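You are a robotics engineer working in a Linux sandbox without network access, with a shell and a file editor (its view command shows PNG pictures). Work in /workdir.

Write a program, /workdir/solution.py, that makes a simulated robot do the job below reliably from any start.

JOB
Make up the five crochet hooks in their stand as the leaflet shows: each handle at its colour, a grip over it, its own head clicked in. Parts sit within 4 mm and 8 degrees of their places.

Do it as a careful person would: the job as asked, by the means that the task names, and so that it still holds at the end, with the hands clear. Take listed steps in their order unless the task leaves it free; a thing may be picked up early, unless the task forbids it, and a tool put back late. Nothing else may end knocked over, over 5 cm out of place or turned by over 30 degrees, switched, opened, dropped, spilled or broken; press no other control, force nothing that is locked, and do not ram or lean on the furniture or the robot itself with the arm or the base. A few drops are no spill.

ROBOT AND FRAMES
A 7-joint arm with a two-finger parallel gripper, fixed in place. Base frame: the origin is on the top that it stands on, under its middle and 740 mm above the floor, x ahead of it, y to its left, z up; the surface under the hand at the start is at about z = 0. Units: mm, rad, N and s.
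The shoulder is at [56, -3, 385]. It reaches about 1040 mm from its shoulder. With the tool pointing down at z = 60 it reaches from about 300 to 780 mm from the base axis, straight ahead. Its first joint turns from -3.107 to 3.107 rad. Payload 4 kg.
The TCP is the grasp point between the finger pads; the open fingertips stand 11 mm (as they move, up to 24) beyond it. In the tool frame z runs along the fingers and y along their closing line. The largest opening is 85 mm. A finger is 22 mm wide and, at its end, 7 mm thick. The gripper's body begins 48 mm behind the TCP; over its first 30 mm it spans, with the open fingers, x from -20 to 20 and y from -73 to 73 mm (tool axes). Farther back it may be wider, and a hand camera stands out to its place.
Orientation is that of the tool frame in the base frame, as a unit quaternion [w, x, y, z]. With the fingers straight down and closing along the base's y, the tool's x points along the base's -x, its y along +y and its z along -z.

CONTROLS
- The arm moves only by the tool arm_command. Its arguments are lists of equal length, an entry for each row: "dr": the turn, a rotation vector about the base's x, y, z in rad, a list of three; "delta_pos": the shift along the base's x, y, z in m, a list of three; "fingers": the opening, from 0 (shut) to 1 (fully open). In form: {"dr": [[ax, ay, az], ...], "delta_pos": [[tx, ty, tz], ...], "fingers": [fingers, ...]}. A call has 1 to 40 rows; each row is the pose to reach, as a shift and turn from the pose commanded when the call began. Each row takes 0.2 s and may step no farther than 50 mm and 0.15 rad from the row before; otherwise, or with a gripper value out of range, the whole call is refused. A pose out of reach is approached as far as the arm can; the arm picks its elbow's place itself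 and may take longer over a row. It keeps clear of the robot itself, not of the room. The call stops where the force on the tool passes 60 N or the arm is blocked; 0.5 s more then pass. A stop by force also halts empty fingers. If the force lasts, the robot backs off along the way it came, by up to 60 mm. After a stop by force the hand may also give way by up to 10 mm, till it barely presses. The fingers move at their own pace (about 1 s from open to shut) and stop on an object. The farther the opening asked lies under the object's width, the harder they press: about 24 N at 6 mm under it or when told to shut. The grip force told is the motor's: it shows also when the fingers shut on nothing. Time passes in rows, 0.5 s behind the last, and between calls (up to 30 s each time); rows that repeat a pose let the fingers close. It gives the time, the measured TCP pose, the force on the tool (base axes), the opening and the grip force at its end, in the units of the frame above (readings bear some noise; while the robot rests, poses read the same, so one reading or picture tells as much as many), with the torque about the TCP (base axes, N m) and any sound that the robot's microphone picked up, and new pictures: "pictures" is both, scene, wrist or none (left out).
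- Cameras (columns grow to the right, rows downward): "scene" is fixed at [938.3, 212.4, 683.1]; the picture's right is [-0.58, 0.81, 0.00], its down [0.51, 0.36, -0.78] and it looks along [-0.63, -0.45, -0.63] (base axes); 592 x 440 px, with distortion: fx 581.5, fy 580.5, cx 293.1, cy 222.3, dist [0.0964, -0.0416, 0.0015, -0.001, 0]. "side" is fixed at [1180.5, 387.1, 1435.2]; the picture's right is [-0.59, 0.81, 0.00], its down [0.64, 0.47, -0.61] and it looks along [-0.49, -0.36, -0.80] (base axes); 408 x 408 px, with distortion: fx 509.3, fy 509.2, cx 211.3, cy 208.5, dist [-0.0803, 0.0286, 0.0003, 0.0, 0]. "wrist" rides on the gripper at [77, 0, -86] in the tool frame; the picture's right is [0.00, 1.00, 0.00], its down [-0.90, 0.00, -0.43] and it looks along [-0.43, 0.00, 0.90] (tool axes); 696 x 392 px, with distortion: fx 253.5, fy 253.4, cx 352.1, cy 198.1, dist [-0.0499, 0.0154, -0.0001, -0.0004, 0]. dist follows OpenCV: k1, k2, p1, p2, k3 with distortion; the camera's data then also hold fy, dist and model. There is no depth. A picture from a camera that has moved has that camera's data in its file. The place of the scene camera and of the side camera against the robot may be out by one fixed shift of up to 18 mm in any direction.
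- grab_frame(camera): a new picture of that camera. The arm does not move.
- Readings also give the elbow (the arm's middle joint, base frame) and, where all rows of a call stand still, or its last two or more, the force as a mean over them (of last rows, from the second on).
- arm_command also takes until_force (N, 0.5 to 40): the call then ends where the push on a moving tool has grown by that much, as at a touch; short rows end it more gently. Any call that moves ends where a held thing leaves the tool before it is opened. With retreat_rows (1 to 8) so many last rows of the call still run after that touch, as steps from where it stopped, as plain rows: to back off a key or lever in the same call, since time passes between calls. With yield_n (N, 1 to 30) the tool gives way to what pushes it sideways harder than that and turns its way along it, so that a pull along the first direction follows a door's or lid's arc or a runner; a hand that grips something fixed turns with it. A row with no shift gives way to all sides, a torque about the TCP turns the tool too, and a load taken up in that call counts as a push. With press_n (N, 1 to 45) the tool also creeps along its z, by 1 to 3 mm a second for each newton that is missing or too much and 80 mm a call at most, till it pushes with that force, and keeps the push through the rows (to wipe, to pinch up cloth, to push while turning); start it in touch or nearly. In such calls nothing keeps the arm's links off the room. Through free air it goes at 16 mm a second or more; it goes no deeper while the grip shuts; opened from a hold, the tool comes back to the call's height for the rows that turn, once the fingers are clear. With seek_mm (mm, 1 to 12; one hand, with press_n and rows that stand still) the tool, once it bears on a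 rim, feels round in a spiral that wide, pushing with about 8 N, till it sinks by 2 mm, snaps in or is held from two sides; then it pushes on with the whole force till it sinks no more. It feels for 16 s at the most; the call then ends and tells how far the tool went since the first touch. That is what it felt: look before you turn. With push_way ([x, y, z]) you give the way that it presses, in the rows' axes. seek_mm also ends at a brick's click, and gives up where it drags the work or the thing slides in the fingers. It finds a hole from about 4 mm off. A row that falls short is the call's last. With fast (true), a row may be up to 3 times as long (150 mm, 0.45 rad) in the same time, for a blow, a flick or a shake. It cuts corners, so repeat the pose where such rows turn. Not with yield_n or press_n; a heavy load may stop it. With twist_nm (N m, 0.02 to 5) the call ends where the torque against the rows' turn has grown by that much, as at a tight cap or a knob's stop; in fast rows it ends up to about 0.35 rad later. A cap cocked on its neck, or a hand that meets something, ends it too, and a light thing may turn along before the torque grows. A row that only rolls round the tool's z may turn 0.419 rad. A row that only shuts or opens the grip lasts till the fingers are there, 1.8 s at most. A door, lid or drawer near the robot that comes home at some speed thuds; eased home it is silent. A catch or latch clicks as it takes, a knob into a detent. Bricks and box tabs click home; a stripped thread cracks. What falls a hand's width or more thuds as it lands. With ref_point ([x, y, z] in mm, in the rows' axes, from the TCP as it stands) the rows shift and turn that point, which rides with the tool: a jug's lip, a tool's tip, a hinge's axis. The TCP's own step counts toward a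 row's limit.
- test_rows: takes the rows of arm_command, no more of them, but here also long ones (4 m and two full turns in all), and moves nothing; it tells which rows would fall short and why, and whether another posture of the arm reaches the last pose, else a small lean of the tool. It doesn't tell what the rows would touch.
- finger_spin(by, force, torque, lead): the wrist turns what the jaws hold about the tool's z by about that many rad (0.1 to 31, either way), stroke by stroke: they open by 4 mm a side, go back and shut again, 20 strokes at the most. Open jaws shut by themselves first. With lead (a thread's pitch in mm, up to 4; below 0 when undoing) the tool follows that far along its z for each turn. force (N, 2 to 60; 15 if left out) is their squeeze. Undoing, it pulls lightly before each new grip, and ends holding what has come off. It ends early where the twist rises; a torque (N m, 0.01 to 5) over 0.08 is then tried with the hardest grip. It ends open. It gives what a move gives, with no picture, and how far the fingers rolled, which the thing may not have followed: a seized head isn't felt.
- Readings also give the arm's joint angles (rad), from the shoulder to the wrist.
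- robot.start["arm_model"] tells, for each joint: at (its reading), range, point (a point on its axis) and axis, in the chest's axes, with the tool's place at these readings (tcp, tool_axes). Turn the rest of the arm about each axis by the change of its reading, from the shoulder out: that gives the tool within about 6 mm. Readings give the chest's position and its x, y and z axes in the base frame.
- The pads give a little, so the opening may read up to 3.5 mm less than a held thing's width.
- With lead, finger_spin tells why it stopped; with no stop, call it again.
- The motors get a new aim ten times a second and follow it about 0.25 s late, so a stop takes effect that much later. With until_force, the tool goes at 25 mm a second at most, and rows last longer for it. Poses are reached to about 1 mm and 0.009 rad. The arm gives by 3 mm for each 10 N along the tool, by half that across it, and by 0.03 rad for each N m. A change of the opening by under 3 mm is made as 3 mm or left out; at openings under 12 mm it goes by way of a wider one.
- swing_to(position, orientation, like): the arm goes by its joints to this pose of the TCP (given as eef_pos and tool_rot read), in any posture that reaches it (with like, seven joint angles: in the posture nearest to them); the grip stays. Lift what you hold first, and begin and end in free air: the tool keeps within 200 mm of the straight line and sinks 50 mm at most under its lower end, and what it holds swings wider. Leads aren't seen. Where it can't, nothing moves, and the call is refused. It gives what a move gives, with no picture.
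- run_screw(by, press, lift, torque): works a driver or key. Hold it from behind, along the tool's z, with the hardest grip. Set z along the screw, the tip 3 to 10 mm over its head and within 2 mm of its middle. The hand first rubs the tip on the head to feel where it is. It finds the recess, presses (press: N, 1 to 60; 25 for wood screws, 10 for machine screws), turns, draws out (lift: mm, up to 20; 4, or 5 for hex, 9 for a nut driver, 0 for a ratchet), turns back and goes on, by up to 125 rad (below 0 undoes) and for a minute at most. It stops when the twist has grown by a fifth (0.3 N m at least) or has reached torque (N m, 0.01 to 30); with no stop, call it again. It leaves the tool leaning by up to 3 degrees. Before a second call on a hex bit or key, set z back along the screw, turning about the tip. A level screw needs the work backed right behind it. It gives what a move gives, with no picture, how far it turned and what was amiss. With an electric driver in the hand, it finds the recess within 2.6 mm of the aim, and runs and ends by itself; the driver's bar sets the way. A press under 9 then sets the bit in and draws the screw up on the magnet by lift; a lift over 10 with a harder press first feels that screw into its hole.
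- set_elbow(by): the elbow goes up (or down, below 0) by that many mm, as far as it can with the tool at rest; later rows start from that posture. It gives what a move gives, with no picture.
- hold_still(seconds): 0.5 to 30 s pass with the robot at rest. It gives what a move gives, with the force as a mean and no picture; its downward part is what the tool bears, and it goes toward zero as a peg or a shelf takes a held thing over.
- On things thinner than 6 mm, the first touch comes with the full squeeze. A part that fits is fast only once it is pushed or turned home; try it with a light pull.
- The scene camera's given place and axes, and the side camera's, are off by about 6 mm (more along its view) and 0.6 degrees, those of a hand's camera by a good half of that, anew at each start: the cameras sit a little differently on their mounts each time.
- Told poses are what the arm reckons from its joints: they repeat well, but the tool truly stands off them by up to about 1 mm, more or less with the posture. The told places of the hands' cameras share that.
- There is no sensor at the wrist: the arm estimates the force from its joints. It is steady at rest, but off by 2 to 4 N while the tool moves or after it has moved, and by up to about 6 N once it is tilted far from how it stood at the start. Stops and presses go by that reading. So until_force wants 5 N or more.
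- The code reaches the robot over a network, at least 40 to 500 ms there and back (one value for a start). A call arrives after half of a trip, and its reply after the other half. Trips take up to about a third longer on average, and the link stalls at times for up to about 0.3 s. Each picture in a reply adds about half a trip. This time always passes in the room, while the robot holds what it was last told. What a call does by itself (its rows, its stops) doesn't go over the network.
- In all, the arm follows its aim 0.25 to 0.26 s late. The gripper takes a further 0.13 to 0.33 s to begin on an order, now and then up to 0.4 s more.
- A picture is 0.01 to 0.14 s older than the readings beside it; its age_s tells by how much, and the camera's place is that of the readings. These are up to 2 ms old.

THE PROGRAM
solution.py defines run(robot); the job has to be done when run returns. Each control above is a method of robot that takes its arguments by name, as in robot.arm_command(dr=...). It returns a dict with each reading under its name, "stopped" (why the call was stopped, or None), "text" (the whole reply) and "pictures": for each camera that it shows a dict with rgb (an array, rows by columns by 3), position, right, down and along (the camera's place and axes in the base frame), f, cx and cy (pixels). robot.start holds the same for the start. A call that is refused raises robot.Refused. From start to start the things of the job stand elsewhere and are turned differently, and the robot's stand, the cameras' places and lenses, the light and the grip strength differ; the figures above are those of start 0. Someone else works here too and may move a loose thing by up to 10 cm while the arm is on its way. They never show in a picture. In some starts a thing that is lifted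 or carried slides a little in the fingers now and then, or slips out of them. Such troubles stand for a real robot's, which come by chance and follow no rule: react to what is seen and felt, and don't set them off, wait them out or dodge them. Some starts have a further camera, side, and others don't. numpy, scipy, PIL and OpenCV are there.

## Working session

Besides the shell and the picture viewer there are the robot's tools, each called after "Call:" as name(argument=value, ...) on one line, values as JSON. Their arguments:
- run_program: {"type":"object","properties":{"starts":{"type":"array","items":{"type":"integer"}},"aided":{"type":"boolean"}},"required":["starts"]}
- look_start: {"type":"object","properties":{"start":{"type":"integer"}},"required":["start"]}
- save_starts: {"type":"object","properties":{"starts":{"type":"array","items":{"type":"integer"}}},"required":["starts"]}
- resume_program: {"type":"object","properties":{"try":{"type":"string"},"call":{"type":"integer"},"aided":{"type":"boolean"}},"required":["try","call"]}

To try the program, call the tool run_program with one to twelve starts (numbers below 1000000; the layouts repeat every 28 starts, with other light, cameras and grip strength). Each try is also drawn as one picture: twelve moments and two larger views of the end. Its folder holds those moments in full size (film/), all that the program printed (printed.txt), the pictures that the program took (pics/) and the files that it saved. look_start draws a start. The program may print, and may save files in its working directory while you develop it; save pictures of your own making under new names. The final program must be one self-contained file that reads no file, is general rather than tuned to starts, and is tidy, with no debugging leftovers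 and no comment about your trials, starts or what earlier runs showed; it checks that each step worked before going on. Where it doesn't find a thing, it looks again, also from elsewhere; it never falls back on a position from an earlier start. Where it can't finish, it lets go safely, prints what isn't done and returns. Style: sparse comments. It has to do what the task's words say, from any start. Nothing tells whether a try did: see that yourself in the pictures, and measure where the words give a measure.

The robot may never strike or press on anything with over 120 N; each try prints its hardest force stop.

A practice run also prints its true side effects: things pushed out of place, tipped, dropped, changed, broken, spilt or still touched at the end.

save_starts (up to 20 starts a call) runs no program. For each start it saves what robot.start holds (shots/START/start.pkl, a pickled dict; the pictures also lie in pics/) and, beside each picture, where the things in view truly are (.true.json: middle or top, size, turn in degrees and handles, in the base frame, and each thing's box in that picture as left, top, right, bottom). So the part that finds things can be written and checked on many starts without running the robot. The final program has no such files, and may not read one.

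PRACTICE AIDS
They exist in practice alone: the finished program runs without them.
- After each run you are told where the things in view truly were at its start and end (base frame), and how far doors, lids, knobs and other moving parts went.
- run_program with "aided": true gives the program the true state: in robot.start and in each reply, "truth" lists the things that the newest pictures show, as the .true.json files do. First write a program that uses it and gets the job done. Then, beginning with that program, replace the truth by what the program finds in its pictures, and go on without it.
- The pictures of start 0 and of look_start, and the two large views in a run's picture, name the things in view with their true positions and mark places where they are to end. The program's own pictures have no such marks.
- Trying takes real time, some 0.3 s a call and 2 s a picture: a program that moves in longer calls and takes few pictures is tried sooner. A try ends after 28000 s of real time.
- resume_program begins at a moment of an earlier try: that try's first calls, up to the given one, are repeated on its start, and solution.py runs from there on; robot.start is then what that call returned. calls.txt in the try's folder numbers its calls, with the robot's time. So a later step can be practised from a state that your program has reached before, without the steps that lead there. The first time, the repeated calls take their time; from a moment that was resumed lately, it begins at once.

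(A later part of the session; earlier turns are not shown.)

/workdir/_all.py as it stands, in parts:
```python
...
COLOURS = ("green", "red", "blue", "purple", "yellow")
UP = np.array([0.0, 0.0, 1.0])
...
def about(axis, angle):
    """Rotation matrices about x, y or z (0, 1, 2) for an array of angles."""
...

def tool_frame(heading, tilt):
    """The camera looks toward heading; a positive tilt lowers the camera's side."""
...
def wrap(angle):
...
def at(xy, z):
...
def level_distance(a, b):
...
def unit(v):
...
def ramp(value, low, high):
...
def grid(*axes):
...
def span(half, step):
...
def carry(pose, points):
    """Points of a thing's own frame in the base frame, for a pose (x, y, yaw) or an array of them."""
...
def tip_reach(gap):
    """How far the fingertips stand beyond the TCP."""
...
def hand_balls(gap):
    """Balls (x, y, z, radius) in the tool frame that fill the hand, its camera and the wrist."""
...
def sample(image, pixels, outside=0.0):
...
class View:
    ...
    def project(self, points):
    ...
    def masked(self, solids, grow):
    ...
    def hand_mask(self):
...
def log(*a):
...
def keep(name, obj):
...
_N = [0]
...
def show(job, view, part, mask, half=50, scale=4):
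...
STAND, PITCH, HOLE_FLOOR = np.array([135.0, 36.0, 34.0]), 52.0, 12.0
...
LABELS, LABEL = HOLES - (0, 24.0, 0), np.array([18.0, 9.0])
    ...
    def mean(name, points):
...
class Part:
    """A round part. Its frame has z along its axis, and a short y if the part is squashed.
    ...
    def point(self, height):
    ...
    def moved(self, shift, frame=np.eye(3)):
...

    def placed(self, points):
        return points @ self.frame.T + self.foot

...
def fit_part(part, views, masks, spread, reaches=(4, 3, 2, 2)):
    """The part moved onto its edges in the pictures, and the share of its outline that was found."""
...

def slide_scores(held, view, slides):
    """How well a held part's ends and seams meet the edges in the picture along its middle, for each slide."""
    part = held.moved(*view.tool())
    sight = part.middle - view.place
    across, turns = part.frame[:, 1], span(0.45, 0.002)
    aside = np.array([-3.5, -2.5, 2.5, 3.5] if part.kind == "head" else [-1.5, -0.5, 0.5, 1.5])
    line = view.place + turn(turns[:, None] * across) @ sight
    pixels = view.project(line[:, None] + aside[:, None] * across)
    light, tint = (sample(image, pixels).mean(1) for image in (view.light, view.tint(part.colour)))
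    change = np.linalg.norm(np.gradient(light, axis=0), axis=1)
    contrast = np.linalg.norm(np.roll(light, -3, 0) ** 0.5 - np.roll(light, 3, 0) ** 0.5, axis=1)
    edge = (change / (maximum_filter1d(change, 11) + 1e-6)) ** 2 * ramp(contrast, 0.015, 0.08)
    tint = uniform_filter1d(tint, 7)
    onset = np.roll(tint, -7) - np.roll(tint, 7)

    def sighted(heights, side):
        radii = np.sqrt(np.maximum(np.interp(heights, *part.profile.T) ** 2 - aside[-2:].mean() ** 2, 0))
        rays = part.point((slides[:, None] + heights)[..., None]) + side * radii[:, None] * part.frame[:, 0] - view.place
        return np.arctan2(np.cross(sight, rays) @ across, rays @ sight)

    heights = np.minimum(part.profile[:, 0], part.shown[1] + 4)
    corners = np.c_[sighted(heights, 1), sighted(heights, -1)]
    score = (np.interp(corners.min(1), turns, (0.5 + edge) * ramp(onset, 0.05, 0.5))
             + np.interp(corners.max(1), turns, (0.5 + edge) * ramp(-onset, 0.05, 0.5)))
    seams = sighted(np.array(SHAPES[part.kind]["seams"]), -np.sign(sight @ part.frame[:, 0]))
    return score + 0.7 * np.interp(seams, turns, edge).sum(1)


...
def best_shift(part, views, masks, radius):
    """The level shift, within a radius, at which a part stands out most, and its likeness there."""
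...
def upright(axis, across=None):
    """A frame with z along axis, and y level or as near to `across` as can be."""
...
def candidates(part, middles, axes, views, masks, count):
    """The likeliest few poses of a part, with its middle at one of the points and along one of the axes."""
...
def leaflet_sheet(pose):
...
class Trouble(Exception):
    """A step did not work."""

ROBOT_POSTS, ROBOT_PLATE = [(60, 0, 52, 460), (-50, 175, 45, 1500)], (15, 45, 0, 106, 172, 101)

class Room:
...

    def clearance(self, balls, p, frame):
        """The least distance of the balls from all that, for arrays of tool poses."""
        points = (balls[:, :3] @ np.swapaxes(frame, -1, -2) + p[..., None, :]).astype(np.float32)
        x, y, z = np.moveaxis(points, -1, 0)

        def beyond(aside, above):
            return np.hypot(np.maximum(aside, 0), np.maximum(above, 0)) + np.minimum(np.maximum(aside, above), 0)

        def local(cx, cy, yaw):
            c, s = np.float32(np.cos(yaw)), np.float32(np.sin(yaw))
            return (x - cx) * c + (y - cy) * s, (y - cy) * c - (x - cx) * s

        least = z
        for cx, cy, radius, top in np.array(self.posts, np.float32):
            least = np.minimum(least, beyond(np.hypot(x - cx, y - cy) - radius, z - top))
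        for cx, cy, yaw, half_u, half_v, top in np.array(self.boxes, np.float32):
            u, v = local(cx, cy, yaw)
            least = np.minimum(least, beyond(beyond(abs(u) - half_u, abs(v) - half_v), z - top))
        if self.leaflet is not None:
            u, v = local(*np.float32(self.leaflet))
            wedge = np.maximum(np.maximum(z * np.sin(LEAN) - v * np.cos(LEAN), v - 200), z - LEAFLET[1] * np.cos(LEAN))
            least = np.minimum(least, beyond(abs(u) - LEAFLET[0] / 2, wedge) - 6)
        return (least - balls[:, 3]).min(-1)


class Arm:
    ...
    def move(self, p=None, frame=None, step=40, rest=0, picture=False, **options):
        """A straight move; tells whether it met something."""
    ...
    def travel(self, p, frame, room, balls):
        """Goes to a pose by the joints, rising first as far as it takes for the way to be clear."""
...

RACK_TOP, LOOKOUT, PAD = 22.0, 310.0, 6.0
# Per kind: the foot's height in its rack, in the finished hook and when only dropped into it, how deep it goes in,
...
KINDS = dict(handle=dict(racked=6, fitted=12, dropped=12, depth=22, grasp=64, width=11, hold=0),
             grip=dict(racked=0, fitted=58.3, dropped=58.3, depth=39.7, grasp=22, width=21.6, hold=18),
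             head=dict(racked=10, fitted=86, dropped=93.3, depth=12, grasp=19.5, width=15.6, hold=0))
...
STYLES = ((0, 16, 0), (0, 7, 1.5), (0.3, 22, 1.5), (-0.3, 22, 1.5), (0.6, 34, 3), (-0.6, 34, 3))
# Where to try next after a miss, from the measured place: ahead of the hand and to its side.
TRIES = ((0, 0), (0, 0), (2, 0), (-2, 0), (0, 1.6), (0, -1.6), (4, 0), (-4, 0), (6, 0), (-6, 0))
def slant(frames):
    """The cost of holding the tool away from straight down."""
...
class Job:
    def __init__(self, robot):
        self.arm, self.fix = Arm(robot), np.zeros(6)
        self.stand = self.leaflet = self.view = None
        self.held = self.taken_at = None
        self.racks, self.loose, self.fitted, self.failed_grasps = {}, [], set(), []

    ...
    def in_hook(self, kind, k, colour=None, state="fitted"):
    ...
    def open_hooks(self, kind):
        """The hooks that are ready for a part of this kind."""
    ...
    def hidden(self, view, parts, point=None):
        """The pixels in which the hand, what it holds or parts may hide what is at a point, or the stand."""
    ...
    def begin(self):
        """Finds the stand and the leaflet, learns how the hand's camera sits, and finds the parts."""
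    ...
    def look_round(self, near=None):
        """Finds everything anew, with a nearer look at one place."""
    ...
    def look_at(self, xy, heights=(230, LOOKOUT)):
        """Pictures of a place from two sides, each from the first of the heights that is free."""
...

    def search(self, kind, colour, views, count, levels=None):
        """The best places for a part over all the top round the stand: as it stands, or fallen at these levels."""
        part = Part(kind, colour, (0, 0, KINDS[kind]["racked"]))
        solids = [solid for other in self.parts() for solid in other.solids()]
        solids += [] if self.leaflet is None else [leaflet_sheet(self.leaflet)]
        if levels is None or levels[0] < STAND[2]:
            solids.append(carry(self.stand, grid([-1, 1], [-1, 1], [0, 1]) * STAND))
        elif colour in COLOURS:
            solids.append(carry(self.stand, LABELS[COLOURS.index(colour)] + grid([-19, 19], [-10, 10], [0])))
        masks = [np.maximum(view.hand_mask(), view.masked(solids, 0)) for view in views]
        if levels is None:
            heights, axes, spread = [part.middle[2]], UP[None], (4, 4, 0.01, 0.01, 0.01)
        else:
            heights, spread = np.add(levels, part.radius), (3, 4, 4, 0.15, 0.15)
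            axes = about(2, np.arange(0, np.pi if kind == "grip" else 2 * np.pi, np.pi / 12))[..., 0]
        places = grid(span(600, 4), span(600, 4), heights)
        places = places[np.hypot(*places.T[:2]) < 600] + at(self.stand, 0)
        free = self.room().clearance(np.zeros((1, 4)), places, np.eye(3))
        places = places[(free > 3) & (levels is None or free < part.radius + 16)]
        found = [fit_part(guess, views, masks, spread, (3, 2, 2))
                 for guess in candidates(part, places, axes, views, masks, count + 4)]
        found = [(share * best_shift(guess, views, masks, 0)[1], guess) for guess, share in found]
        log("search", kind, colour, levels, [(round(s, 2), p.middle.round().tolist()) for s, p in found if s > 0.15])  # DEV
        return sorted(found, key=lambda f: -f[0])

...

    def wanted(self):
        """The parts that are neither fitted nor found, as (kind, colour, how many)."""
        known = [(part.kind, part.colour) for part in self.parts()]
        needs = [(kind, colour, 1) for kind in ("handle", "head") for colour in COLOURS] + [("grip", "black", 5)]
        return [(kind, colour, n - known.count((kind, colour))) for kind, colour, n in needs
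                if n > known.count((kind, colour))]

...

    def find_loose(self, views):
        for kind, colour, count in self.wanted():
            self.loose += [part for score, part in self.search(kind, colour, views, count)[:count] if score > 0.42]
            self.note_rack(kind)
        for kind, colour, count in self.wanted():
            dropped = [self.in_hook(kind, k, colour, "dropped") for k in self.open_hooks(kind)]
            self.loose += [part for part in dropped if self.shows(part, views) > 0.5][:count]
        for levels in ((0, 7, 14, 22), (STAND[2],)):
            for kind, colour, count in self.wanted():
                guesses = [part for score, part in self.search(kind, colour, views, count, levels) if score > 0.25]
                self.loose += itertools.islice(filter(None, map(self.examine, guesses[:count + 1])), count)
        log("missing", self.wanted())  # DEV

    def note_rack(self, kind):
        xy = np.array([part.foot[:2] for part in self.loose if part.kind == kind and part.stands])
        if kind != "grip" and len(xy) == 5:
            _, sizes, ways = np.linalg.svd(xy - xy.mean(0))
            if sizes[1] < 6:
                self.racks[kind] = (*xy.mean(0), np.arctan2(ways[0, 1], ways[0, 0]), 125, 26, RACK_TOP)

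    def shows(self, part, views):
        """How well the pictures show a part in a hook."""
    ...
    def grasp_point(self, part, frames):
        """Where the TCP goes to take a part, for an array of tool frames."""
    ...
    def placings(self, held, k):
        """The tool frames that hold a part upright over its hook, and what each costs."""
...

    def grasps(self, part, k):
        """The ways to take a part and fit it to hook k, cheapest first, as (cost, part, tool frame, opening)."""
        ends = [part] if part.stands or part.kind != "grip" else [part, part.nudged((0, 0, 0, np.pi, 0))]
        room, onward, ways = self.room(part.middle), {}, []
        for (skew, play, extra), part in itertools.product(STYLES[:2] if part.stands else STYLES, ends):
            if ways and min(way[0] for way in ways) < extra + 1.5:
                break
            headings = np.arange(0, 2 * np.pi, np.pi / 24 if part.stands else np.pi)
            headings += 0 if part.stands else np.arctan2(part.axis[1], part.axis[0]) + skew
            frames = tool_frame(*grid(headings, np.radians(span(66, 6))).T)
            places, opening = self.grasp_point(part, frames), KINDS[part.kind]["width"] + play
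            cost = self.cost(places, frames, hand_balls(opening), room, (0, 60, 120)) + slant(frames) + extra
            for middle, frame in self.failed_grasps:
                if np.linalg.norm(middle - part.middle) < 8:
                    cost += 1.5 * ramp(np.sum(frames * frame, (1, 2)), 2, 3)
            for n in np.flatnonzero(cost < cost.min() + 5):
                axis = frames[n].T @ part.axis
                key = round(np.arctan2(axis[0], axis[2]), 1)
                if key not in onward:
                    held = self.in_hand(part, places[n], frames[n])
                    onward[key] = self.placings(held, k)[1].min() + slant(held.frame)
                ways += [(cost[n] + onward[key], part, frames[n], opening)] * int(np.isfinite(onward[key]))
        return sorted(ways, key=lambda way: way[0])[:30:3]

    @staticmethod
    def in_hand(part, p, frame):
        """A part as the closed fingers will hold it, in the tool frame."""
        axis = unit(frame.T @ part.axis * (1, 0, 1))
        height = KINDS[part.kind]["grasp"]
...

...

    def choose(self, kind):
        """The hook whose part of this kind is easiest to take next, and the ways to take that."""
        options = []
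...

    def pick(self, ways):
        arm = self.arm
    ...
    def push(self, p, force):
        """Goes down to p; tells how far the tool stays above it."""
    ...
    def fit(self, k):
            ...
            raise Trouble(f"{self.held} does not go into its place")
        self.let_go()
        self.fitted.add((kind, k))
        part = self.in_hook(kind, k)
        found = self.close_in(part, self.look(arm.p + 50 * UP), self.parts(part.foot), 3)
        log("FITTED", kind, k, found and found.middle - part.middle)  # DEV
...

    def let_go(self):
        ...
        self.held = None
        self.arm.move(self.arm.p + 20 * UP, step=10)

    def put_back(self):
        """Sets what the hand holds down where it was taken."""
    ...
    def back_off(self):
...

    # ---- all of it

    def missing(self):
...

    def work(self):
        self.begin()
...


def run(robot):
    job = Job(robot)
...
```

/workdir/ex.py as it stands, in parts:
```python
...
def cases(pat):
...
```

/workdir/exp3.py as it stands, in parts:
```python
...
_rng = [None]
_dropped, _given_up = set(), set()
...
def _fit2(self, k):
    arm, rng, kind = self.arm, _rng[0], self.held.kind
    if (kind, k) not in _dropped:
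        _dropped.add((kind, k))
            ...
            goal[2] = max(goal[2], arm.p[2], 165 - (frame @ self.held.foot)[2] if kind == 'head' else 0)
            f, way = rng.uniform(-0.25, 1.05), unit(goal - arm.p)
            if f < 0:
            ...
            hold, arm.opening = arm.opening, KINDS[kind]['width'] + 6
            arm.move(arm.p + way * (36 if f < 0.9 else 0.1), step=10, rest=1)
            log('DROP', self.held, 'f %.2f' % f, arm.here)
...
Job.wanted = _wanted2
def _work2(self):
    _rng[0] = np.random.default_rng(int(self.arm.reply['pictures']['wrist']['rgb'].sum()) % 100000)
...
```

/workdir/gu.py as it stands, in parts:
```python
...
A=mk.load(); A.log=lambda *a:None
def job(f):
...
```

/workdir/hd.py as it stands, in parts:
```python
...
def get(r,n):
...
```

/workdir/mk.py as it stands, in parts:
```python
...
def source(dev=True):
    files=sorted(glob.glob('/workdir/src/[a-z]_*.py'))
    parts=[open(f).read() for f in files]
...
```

View /workdir/v/m.png

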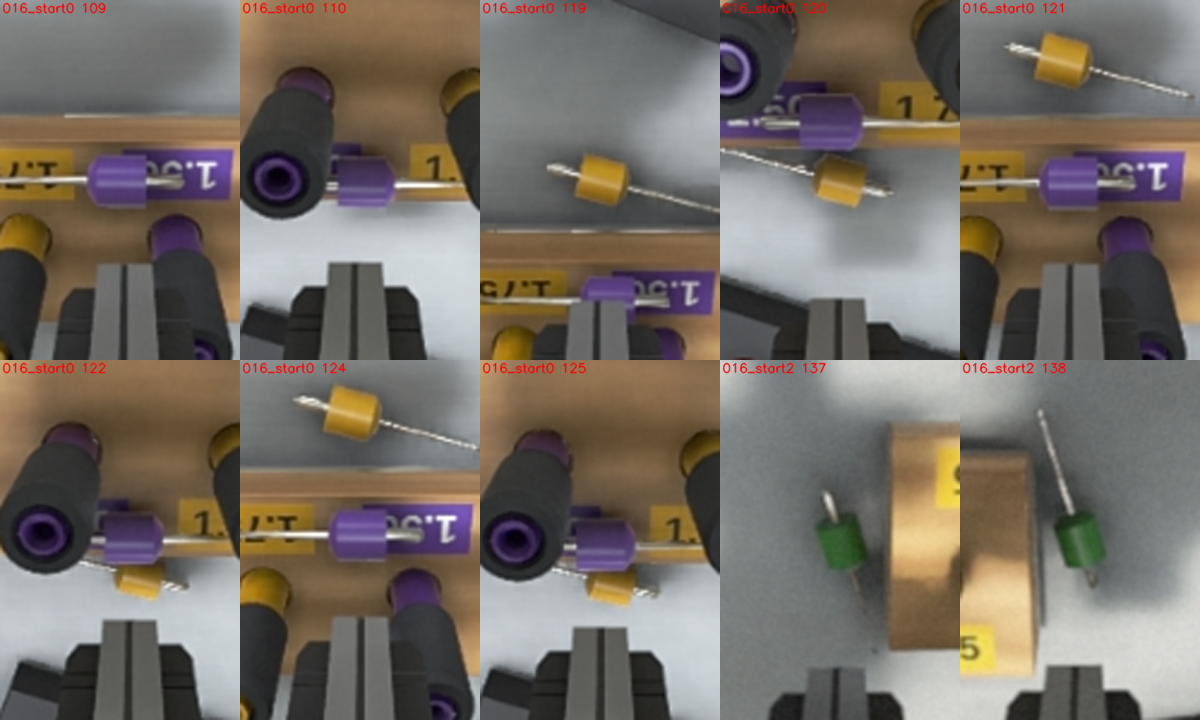

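```bash
cd /workdir; cat > ed.py <<'E'
def sub(path, a, b):
    s=open(path).read(); assert s.count(a)==1, (s.count(a), a); open(path,'w').write(s.replace(a,b))
def between(path, a, b, new):
    s=open(path).read(); assert s.count(a)==1, (s.count(a), a); i=s.index(a); j=s.index(b,i) if b else len(s); open(path,'w').write(s[:i]+new+s[j:])
a,b,c,d=('/workdir/src/'+n+'.py' for n in ('a_base','b_see','c_move','d_job'))
E
python3 - <<'E'
from ed import *
sub(b,'''    def placed(self, points):''','''    def pointing(self, axis):
        """The part turned about its middle to lie along an axis."""
        return Part(self.kind, self.colour, self.middle - self.centre * axis, upright(axis))

    def placed(self, points):''')
sub(b,'''def slide_scores(''','''def along_wire(head, views, masks):
    """A fallen head, turned to where the pictures show its wire as a thin line."""
    rise, yaw = grid(span(0.6, 0.05), np.arange(0, 2 * np.pi, 0.025)).T
    axes = (about(2, yaw) @ about(1, -rise))[..., 0]
    wire, score = head.middle + axes[:, None] * np.arange(16, 45, 2.0)[:, None], -0.3 * abs(rise)
    for view, mask in zip(views, masks):
        aside = 2.5 * unit(np.cross(axes, head.middle - view.place))[:, None]
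        left, line, right = (sample(view.rgb, view.project(wire + k * aside)).mean(-1) for k in (-1, 0, 1))
        ridge = (abs(2 * line - left - right) - abs(left - right)) / (line + 20)
        score = score + np.mean(ramp(ridge, 0.03, 0.3) * (1 - sample(mask, view.project(wire), 1.0)), 1)
    return head.pointing(axes[score.argmax()])


def fit_fallen(part, views, masks):
    """Like fit_part, for a part that may lie either way round; one that is nearly level or upright is made so."""
    def fit(guess, turning, reaches=(8, 6, 4, 3, 2, 2)):
        return fit_part(guess, views, masks, (3, 3, 3, turning, turning), reaches)

    if part.kind == "head":
        part = fit(along_wire(fit(part, 0.3)[0], views, masks), 0.01)[0]
        part = along_wire(part, views, masks)
    else:
        ends = [part] if part.stands else [part, part.pointing(-part.axis)]
        part = max((fit(guess, 0.2) for guess in ends), key=lambda f: f[1])[0]
    axis = UP if part.axis[2] > 0.99 else unit(at(part.axis, 0)) if abs(part.axis[2]) < 0.09 else part.axis
    return fit(part.pointing(axis), 0.001, (3, 2, 2))


def slide_scores(''')

sub(c,'''    def clearance(self, balls, p, frame):''','''    def clearance(self, balls, p, frame=np.eye(3), floor=0):''')
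sub(c,'        least = z\n','        least = z - floor\n')

between(d,'    def search(self','    def wanted(self','''    def search(self, kind, colour, views, count, levels, standing):
        """The best places for a part that stands or lies at one of some levels, over all the top round the stand."""
        part = Part(kind, colour, (0, 0, 0))
        solids = [solid for other in self.parts() for solid in other.solids()]
        solids += [] if self.leaflet is None else [leaflet_sheet(self.leaflet)]
        if max(levels) < STAND[2]:
            solids.append(carry(self.stand, grid([-1, 1], [-1, 1], [0, 1]) * STAND))
        elif colour in COLOURS:
            solids.append(carry(self.stand, LABELS[COLOURS.index(colour)] + grid([-19, 19], [-10, 10], [0])))
        masks = [np.maximum(view.hand_mask(), view.masked(solids, 0)) for view in views]
        if standing:
            height, axes, spread = part.centre, UP[None], (4, 4, 0.01, 0.01, 0.01)
        else:
            height, spread = part.radius, (3, 4, 4, 0.15, 0.15)
            axes = about(2, np.arange(0, np.pi if kind == "grip" else 2 * np.pi, np.pi / 12))[..., 0]
        places = grid(span(600, 4), span(600, 4), np.add(levels, height))
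        places = places[np.hypot(*places.T[:2]) < 600] + at(self.stand, 0)
        free = self.room().clearance(POINT, places)
        found = [fit_part(guess, views, masks, spread, (3, 2, 2))
                 for guess in candidates(part, places[(free > 3) & (free < height + 16)], axes, views, masks, count + 4)]
        found = [(share * best_shift(guess, views, masks, 0)[1], guess) for guess, share in found]
        log("search", kind, colour, levels, standing, [(round(float(s), 2), p.middle.round().tolist()) for s, p in found if s > 0.2])  # DEV
        return sorted(found, key=lambda f: -f[0])

    def examine(self, part):
        """A fallen part's pose from near pictures, or None where they don't show it."""
        views = self.look_at(part.middle, (130, 180, 230, LOOKOUT))
        masks = [self.hidden(view, self.parts(), part.middle) for view in views]
        found, share = fit_fallen(part, views, masks)
        score = best_shift(found, views, masks, 0)[1] if views else 0
        log("examine", part, "share %.2f score %.2f" % (share, score), found.middle, found.axis)  # DEV
        for view, mask in zip(views, masks): show(self, view, found, mask)  # DEV
        return found if share * score > 0.25 else None

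''')
between(d,'    def find_loose(self','    def note_rack(self','''    def find_loose(self, views):
        """Looks for the wanted parts as they were laid out, then in the hooks, then wherever they may have fallen."""
        for kind, colour, count in self.wanted():
            found = self.search(kind, colour, views, count, [KINDS[kind]["racked"]], True)
            self.loose += [part for score, part in found[:count] if score > 0.42]
            self.note_rack(kind)
        for kind, colour, count in self.wanted():
            dropped = [self.in_hook(kind, k, colour, "dropped") for k in self.open_hooks(kind)]
            self.loose += [part for part in dropped if self.shows(part, views) > 0.5][:count]
        for kind, colour, count in self.wanted():
            found = sorted((f for fall in FALLS for f in self.search(kind, colour, views, count, *fall)), key=lambda f: -f[0])
            guesses = [part for score, part in found[:count + 1] if score > 0.25]
            self.loose += itertools.islice(filter(None, map(self.examine, guesses)), count)
        log("missing", self.wanted())  # DEV

''')
sub(d,'''# Where to try next after a miss''','''# The levels at which a fallen part may rest, and whether it stands there.
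FALLS = (((0, 7, 14, RACK_TOP), False), ((STAND[2],), False), ((0, RACK_TOP, STAND[2]), True))
# Where to try next after a miss''')
sub(c,'''ROBOT_POSTS, ROBOT_PLATE =''','''POINT = np.zeros((1, 4))
ROBOT_POSTS, ROBOT_PLATE =''')

between(d,'    def grasps(self','    @staticmethod','''    def grasps(self, part, k=None):
        """The ways to take a part, and to fit it to hook k, cheapest first, as (cost, part, tool frame, opening)."""
        room, onward, ways = self.room(part.middle), {}, []
        ends = [part] if part.stands or part.kind != "grip" else [part, part.pointing(-part.axis)]
        for (skew, play, extra), end in itertools.product(STYLES[:2] if part.stands else STYLES, ends):
            if any(way[0] < extra + 1.5 for way in ways):
                break
            headings = np.arange(0, 2 * np.pi, np.pi / 24 if part.stands else np.pi)
            headings += 0 if part.stands else np.arctan2(end.axis[1], end.axis[0]) + skew
            frames = tool_frame(*grid(headings, np.radians(span(66, 6))).T)
            places, opening = self.grasp_point(end, frames), KINDS[part.kind]["width"] + play
            cost = self.cost(places, frames, hand_balls(opening), room, (0, 60, 120)) + slant(frames) + extra
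            for middle, frame in self.failed_grasps:
                if np.linalg.norm(middle - part.middle) < 8:
                    cost += 1 + 1.5 * ramp(np.sum(frames * frame, (1, 2)), 2, 3)
            for n in np.flatnonzero(cost < cost.min() + 5):
                axis = frames[n].T @ end.axis
                key = round(np.arctan2(axis[0], axis[2]), 1)
                if key not in onward:
                    held = self.in_hand(end, places[n], frames[n])
                    onward[key] = 0 if k is None else self.placings(held, k)[1].min() + slant(held.frame)
                ways.append((cost[n] + onward[key], end, frames[n], opening))
        return sorted((way for way in ways if way[0] < TOO_COSTLY), key=lambda way: way[0])[:30:3]

''')
sub(d,'RACK_TOP, LOOKOUT, PAD = 22.0, 310.0, 6.0','RACK_TOP, LOOKOUT, PAD, TOO_COSTLY = 22.0, 310.0, 6.0, 12.0')
between(d,'    def choose(self','    def pick(self','''    def next_parts(self, kind):
        """The loose parts of a kind that can be fitted now, each with its hook."""
        for part in self.loose:
            hooks = [k for k in self.open_hooks(kind) if part.kind == kind and part.colour in ("black", COLOURS[k])]
            if hooks:
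                yield part, min(hooks, key=lambda k: level_distance(self.in_hook(kind, k).foot, part.foot))

''')
sub(d,'''    # ---- all of it
''','''    # ---- freeing a part that can't be taken as it lies

    def set_aside(self, ways, k):
        """Takes a part in any way and lays it down in the open, to be taken anew; tells where."""
        self.pick(ways)
        arm, room, options = self.arm, self.room(), []
        spots = carry(self.stand, grid(span(260, 20), span(100, 20), [15]))
        scope = np.minimum(room.clearance(POINT, spots, floor=-100), 70) - 0.1 * abs(np.hypot(*spots.T[:2]) - 500)
        for _ in range(4):
            spot = spots[scope.argmax()]
            scope[np.linalg.norm(spots - spot, axis=1) < 70] = -np.inf
            for frame in about(2, np.arange(0, 2 * np.pi, np.pi / 6)) @ arm.frame:
                part = self.held.moved(np.zeros(3), frame)
                part = part.moved(at(spot - part.middle, 0.5 - np.min(part.balls() @ (0, 0, 1, -1))))
                p = self.grasp_point(part, frame)
                cost = self.cost(p[None], frame[None], hand_balls(arm.gap + 11), room, (0, 60, 120))[0]
                if np.isfinite(cost) and room.clearance(part.balls(), np.zeros(3), floor=-100) > 5:
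                    options += [(cost + way[0], p, frame) for way in self.grasps(part, k)[:1]]
        if options:
            self.taken_at = min(options, key=lambda option: option[0])[1:]
        log("ASIDE", self.held, len(options), self.taken_at[0], min([o[0] for o in options] + [99]))  # DEV
        self.put_back()
        return self.taken_at[0]

    def way_out(self, part):
        """The side to which a lying part has the least way to roll before it can be taken, or None."""
        room, balls = self.room(part.middle), part.balls()
        sides = list(np.outer((1, -1), unit(np.cross(UP, part.axis))))
        for distance in range(10, 130, 10):
            sides = [side for side in sides if room.clearance(balls, distance * side + 2 * UP) > -2]
            for side in sides:
                if self.grasps(part.moved(distance * side)):
                    return side
        return None

    def strokes(self, part, side):
        """The ways for the shut fingertips to roll a part to a side, cheapest first, as (start, tool frame, stroke)."""
        heading, tilt, lead = grid(np.arctan2(side[1], side[0]) + np.array([0, np.pi]), span(0.42, 0.07), range(-7, 9, 3)).T
        frames = tool_frame(heading, tilt)
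        down = frames[..., 2]
        ahead = unit(side - (down @ side)[:, None] * down)
        starts = part.point(20) - (part.radius + tip_reach(0)) * down - lead[:, None] * ahead
        strokes = (lead[:, None] + 10) * (side + ahead)
        room, balls = self.room(part.middle), hand_balls(0)
        cost = sum(self.cost(p, frames, balls, room, (0, 60)) for p in (starts, starts + strokes)) + slant(frames) - 0.2 * lead
        return [(starts[n], frames[n], strokes[n]) for n in np.argsort(cost) if np.isfinite(cost[n])]

    def roll(self, part):
        """Rolls a lying part a little toward the open; tells where it is then."""
        arm, side = self.arm, None if part.stands else self.way_out(part)
        strokes = [] if side is None else self.strokes(part, side)
        log("ROLL", part, part.middle, side, len(strokes), [(s[2], np.degrees(np.arcsin(s[1][2, 0]))) for s in strokes[:1]])  # DEV
        if not strokes:
            raise Trouble(f"{part} can't be got at")
        start, frame, stroke = strokes[0]
        arm.opening = 0
        arm.travel(start + 100 * UP, frame, self.room(), self.balls(0))
        if arm.move(start + 6 * UP, rest=1, until_force=12):
            raise Trouble(f"the hand met something on its way to {part}")
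        self.push(start - 2.5 * UP, 9)
        arm.move(arm.p + stroke, step=3, rest=2, until_force=20)
        arm.move(arm.p + 100 * UP)
        self.loose.remove(part)
        return part.middle + stroke / 2

    # ---- all of it
''')
between(d,'    def work(self','def run(robot)','''    def advance(self, kind):
        """Fits the part of a kind that is easiest to take, or else frees one; tells whether one was fitted."""
        parts = list(self.next_parts(kind))
        if not parts:
            raise Trouble(f"a {kind} is nowhere to be seen")
        options = [(ways, k) for part, k in parts if (ways := self.grasps(part, k))]
        if options:
            ways, k = min(options, key=lambda option: option[0][0][0])
            self.pick(ways)
            self.fit(k)
            return True
        part, k = parts[self.setbacks % len(parts)]
        ways = self.grasps(part)
        self.find_loose(self.look_at(self.set_aside(ways, k) if ways else self.roll(part)))
        return False

    def work(self):
        self.begin()
        while self.setbacks < 12:
            if not self.missing():
                self.look_round()
                if not self.missing():
                    return
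            self.arm.lost_at = None
            try:
                self.setbacks = 0 if self.advance(self.missing()[0][0]) else self.setbacks + 1
            except Trouble as trouble:
                log("TROUBLE", trouble)  # DEV
                self.setbacks += 2
                near = self.arm.here if self.arm.lost_at is None else self.arm.lost_at
                self.back_off()
                self.look_round(near)


''')
sub(d,'''        self.held = self.taken_at = None
''','''        self.held, self.taken_at, self.setbacks = None, None, 0
''')
sub(d,'''        self.arm.move(self.arm.p + 20 * UP, step=10)
''','''        self.arm.move(self.arm.p + 20 * UP, step=10)
''')
sub(d,'''            pass
        self.let_go()
''','''            pass
        self.let_go()
        arm.move(arm.p + 100 * UP)
''')
E
cat > t12.py <<'E'
from gu import *
import time
from ex import cases,get
for r,vs,kind,col,mid,ax,tr in cases('016*'):
    if not tr: continue
    views=[get(r,n)[0] for n in vs]; masks=[v.hand_mask() for v in views]
    t=min(tr,key=lambda t:np.linalg.norm(mid-t[0]))
    if np.linalg.norm(mid-t[0])>20 or (kind=='grip' and np.linalg.norm(mid-t[0])>5): continue
    p=A.Part(kind,col,(0,0,0)); p=p.moved(mid+(1.5,-1.5,1)-p.middle)
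    res=[]
    for ang in ((0.3,2,4) if kind=='head' else (np.arctan2(ax[1],ax[0])+np.pi+0.15,)):
        f,sh=A.fit_fallen(p.pointing(A.about(2,ang)[:,0]),views,masks)
        res.append(((f.point(dict(handle=43,grip=19.5,head=34)[kind])-t[0]).round(1).tolist(),round(float(np.degrees(A.wrap(np.arctan2(f.axis[1],f.axis[0])-np.radians(t[1]-90))))),round(float(np.degrees(np.arccos(f.axis[2])))-t[2]),round(float(sh),2)))
    print(r,vs,kind,col,res)
seen=set()
for f in sorted(glob.glob('/workdir/runs/016*/giveup*.pkl')):
    j=job(f); kind=f.split('_')[-1][:-5]
    for p,k in j.next_parts(kind):
        if str(p)+f[:25] in seen: continue
        seen.add(str(p)+f[:25]); t0=time.time()
        g=j.grasps(p); side=j.way_out(p); st=j.strokes(p,side) if side is not None else []
        print(f[14:],p,'direct',len(j.grasps(p,k)),'any',[(round(w[0],1),w[3]) for w in g[:1]],'side',side,len(st),[(s[2].round(1),np.degrees(np.arcsin(s[1][2,0])).round()) for s in st[:1]],'%.1fs'%(time.time()-t0))
E
python3 t12.py
```

```text
016_start0 [23, 24] handle green [([-0.1, 0.5, 0.4], 0, 0, 0.87)]
016_start0 [74, 75] grip black [([0.0, 0.2, 0.4], 0, 0, 0.87)]
016_start0 [109, 110] head purple [([-0.0, 0.2, 0.4], -1, 0, 0.5), ([-0.0, 0.3, 0.3], -1, 0, 0.49), ([-0.1, 0.5, -0.2], -1, 0, 0.48)]
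016_start0 [119, 120] head yellow [([0.4, 0.5, 0.8], -180, 0, 0.56), ([0.4, 0.5, 0.8], -180, 0, 0.56), ([0.4, 0.5, 0.8], -180, 0, 0.57)]
016_start0 [121, 122] head purple [([2.2, 1.1, 0.5], -1, 0, 0.39), ([1.7, 1.1, 2.3], -3, -6, 0.41), ([2.9, 0.8, 1.4], -1, 0, 0.36)]
016_start0 [124, 125] head purple [([1.9, 0.9, 0.2], -1, 0, 0.36), ([2.7, 1.3, 0.2], -3, 0, 0.39), ([2.6, 1.0, 0.1], -1, 0, 0.38)]
016_start2 [18, 19] handle blue [([0.6, -0.6, 0.6], 0, 0, 0.87)]
016_start2 [28, 29] handle red [([0.3, -0.7, 0.5], 0, 0, 0.88)]
016_start2 [30, 31] handle blue [([0.7, -0.7, 0.5], 0, 0, 0.89)]
016_start2 [45, 46] handle red [([0.5, 0.3, 0.4], 179, 0, 0.87)]
016_start2 [47, 48] handle blue [([0.7, -0.6, 0.6], 0, 0, 0.85)]
016_start2 [49, 50] handle purple [([-0.1, -0.2, 0.1], 180, 0, 0.74)]
016_start2 [59, 60] handle red [([0.3, 0.1, 0.8], 180, 0, 0.84)]
016_start2 [61, 62] handle blue [([0.5, -0.1, 1.0], 0, 0, 0.84)]
016_start2 [63, 64] handle purple [([-0.3, -0.3, 0.4], 180, 0, 0.66)]
016_start2 [65, 66] handle yellow [([0.1, -0.5, 0.6], -6, 0, 0.84)]
016_start2 [137, 138] head green [([0.7, 0.0, 0.4], 180, 0, 0.8), ([0.7, 0.0, 0.4], 180, 0, 0.8), ([0.7, 0.0, 0.4], 180, 0, 0.8)]
016_start0/giveup_grip1.pkl a grip direct 0 any [] side [-0.98423284 -0.17687767  0.        ] 82 [(array([-33.9,  -6.1,  -7.3]), np.float64(-24.0))] 0.4s
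016_start0/giveup_head3.pkl the yellow head direct 0 any [] side [ 0.21479103  0.97666003 -0.        ] 30 [(array([ 3.7, 16.8, -3.7]), np.float64(24.0))] 0.4s
016_start0/giveup_head3.pkl the purple head direct 0 any [(np.float64(5.5), 31.6)] side None 0 [] 0.3s
016_start2/giveup_handle1.pkl the red handle direct 0 any [] side None 0 [] 0.2s
016_start2/giveup_handle1.pkl the purple handle direct 0 any [] side None 0 [] 0.1s
016_start2/giveup_head0.pkl the green head direct 0 any [] side [-0.82052904  0.57160484 -0.        ] 23 [(array([-23.5,  16.4,  -6.1]), np.float64(-24.0))] 0.2s
```

```bash
cd /workdir; python3 - <<'E'
from ed import *
sub(d,'''        while self.setbacks < 12:
            if not self.missing():
                self.look_round()
                if not self.missing():
                    return
''','''        for _ in range(80):
            if not self.missing():
                self.look_round()
            if not self.missing() or self.setbacks >= 14:
                return
''')
e='/workdir/exp3.py'
between(e,'def _work2',None,'''def _state(self):
    return dict(loose=[(p.kind, p.colour, p.foot, p.frame, p.sunk) for p in self.loose], fitted=self.fitted, racks=self.racks, stand=self.stand, leaflet=self.leaflet, start={k: v for k, v in self.arm.robot.start.items() if k != 'pictures'})
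_next = Job.next_parts
def _next2(self, kind):
    parts = list(_next(self, kind))
    fallen = [(p, k) for p, k in parts if not p.stands or abs(p.foot[2] - KINDS[kind]['racked']) > 3]
    return fallen or parts
Job.next_parts = _next2
def _work2(self):
    _rng[0] = np.random.default_rng(int(self.arm.reply['pictures']['wrist']['rgb'].sum()) % 100000)
    self.begin()
    while self.missing():
        kind, self.arm.lost_at = self.missing()[0][0], None
        if self.setbacks >= 10 or (self.setbacks >= 4 and self.wanted()):
            parts = self.next_parts(kind)
            k0 = parts[0][1] if parts else self.missing()[0][1]
            if kind != 'grip' and self.wanted(): k0 = COLOURS.index(self.wanted()[0][1]) if self.wanted()[0][0] == kind else k0
            log('GIVEUP', kind, k0, [(str(p), p.middle.round().tolist(), p.axis.round(2).tolist()) for p, _ in parts])
            keep('giveup_%s%d' % (kind, k0), _state(self))
            for later in list(KINDS)[list(KINDS).index(kind):]:
                _given_up.add((later, k0))
            self.setbacks = 0
            continue
        try:
            self.setbacks = 0 if self.advance(kind) else self.setbacks + 1
            if not self.setbacks: log('DONE', kind)
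        except Trouble as trouble:
            log('TROUBLE', trouble)
            self.setbacks += 2
            near = self.arm.here if self.arm.lost_at is None else self.arm.lost_at
            self.back_off()
            self.look_round(near)
            keep('state%03d' % _N[0], _state(self))
Job.work = _work2
''')
sub(e,"if (kind, k) not in _dropped:","if (kind, k) not in _dropped and not self.setbacks:")
sub(e,"f, way = rng.uniform(-0.25, 1.05)","f, way = rng.uniform(-0.15, 1.05)")
sub(e,"arm.move(arm.p + way * (36 if f < 0.9 else 0.1), step=10, rest=1)","arm.move(arm.p + way * (rng.uniform(5, 40) if f < 0.9 else 0.1), step=10, rest=1)")
E
cat > dl.sh <<'E'
#!/bin/bash
for r in "$@"; do echo == $r; grep -E '^(DROP|TROUBLE|examine|GIVEUP|MISS|GRASP|ROLL|ASIDE|DONE|missing \[\(|no way|refused|look_from)' /workdir/runs/$r/log.txt | sed -E 's/np.float64//g; s/array//g; s/ +/ /g' | awk '/^DROP|^TROUBLE/{on=1} on{print} /^DONE/{on=0}' | grep -v "is not in the hand" | uniq -c | sed -E 's/^ +1 //' | cut -c1-150; done
E
chmod +x dl.sh; python3 mk.py exp3.py
```

```text
(no output)
```

Call:
run_program(starts=[0,2], aided=true)

```text
start 0: the program ran to its end; ended at 1590 s after 681 calls; force stops 5, the hardest at 69 N; side effects: none; picture: runs/017_start0/film.png
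truly, at the start (base frame, mm): hook stand middle [387.0, -309.0, 17.0], turned -177.0 degrees; green hook handle middle [531.0, -174.0, 49.0], turned -173.0 degrees; rubber grip middle [699.0, -252.0, 20.0], turned -168.0 degrees; red hook handle middle [432.0, -186.0, 49.0], turned -173.0 degrees; rubber grip middle [566.0, -269.0, 20.0], turned 18.0 degrees; blue hook handle middle [630.0, -163.0, 49.0], turned -173.0 degrees; rubber grip middle [185.0, -332.0, 20.0], turned 68.0 degrees; purple hook handle middle [481.0, -180.0, 49.0], turned -173.0 degrees; rubber grip middle [133.0, -269.0, 20.0], turned 156.0 degrees; yellow hook handle middle [581.0, -169.0, 49.0], turned -173.0 degrees; rubber grip middle [155.0, -375.0, 20.0], turned 159.0 degrees; green hook head middle [201.0, -131.0, 44.0], turned 162.0 degrees; red hook head middle [344.0, -177.0, 44.0], turned 162.0 degrees; blue hook head middle [153.0, -116.0, 44.0], turned 162.0 degrees; purple hook head middle [296.0, -162.0, 44.0], turned 162.0 degrees; yellow hook head middle [249.0, -146.0, 44.0], turned 162.0 degrees
truly, at the end (base frame, mm): hook stand middle [387.0, -309.0, 17.0], turned -177.0 degrees; green hook handle middle [491.0, -303.0, 55.0], turned 174.0 degrees; rubber grip middle [490.0, -303.0, 78.0], turned -154.0 degrees; red hook handle middle [439.0, -306.0, 55.0], turned -174.0 degrees; rubber grip middle [438.0, -306.0, 78.0], turned -118.0 degrees; blue hook handle middle [387.0, -309.0, 55.0], turned -174.0 degrees; rubber grip middle [283.0, -315.0, 78.0], turned 83.0 degrees; purple hook handle middle [335.0, -311.0, 55.0], turned 178.0 degrees; rubber grip middle [334.0, -311.0, 78.0], turned -137.0 degrees; yellow hook handle middle [283.0, -315.0, 55.0], turned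 -171.0 degrees; rubber grip middle [387.0, -309.0, 78.0], turned 56.0 degrees; green hook head middle [491.0, -303.0, 120.0], turned 162.0 degrees; red hook head middle [439.0, -306.0, 120.0], turned 120.0 degrees; blue hook head middle [386.0, -308.0, 121.0], turned -61.0 degrees; purple hook head middle [335.0, -311.0, 120.0], turned 162.0 degrees; yellow hook head middle [283.0, -314.0, 120.0], turned 45.0 degrees

start 2: the program ran to its end; ended at 5534 s after 1852 calls; force stops 6, the hardest at 70 N; side effects: hk head red is still touched; picture: runs/017_start2/film.png
truly, at the start (base frame, mm): hook stand middle [125.0, -490.0, 17.0], turned 129.0 degrees; green hook handle middle [363.0, -487.0, 49.0], turned 147.0 degrees; rubber grip middle [196.0, -704.0, 20.0], turned 86.0 degrees; red hook handle middle [279.0, -433.0, 49.0], turned 147.0 degrees; rubber grip middle [233.0, -632.0, 20.0], turned -20.0 degrees; blue hook handle middle [447.0, -542.0, 49.0], turned 147.0 degrees; rubber grip middle [20.0, -338.0, 20.0], turned -161.0 degrees; purple hook handle middle [321.0, -460.0, 49.0], turned 147.0 degrees; rubber grip middle [-28.0, -281.0, 20.0], turned 102.0 degrees; yellow hook handle middle [405.0, -514.0, 49.0], turned 147.0 degrees; rubber grip middle [-69.0, -342.0, 20.0], turned 90.0 degrees; green hook head middle [67.0, -258.0, 44.0], turned 139.0 degrees; red hook head middle [181.0, -356.0, 44.0], turned 139.0 degrees; blue hook head middle [29.0, -226.0, 44.0], turned 139.0 degrees; purple hook head middle [143.0, -323.0, 44.0], turned 139.0 degrees; yellow hook head middle [105.0, -291.0, 44.0], turned 139.0 degrees
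truly, at the end (base frame, mm): hook stand middle [125.0, -491.0, 17.0], turned 132.0 degrees; green hook handle middle [195.0, -567.0, 55.0], turned 143.0 degrees; rubber grip middle [176.0, -546.0, 44.0], turned -95.0 degrees; red hook handle middle [202.0, -548.0, 43.0], turned 82.0 degrees; rubber grip middle [-47.0, -436.0, 10.0], turned 29.0 degrees; blue hook handle middle [125.0, -491.0, 55.0], turned -180.0 degrees; rubber grip middle [90.0, -452.0, 78.0], turned -104.0 degrees; purple hook handle middle [90.0, -452.0, 55.0], turned 142.0 degrees; rubber grip middle [125.0, -490.0, 78.0], turned -86.0 degrees; yellow hook handle middle [55.0, -414.0, 55.0], turned 149.0 degrees; rubber grip middle [55.0, -414.0, 78.0], turned 39.0 degrees; green hook head middle [67.0, -258.0, 44.0], turned 139.0 degrees; red hook head middle [113.0, -295.0, 197.0], turned -48.0 degrees; blue hook head middle [29.0, -226.0, 44.0], turned 139.0 degrees; purple hook head middle [143.0, -323.0, 44.0], turned 140.0 degrees; yellow hook head middle [105.0, -291.0, 44.0], turned 139.0 degrees
```

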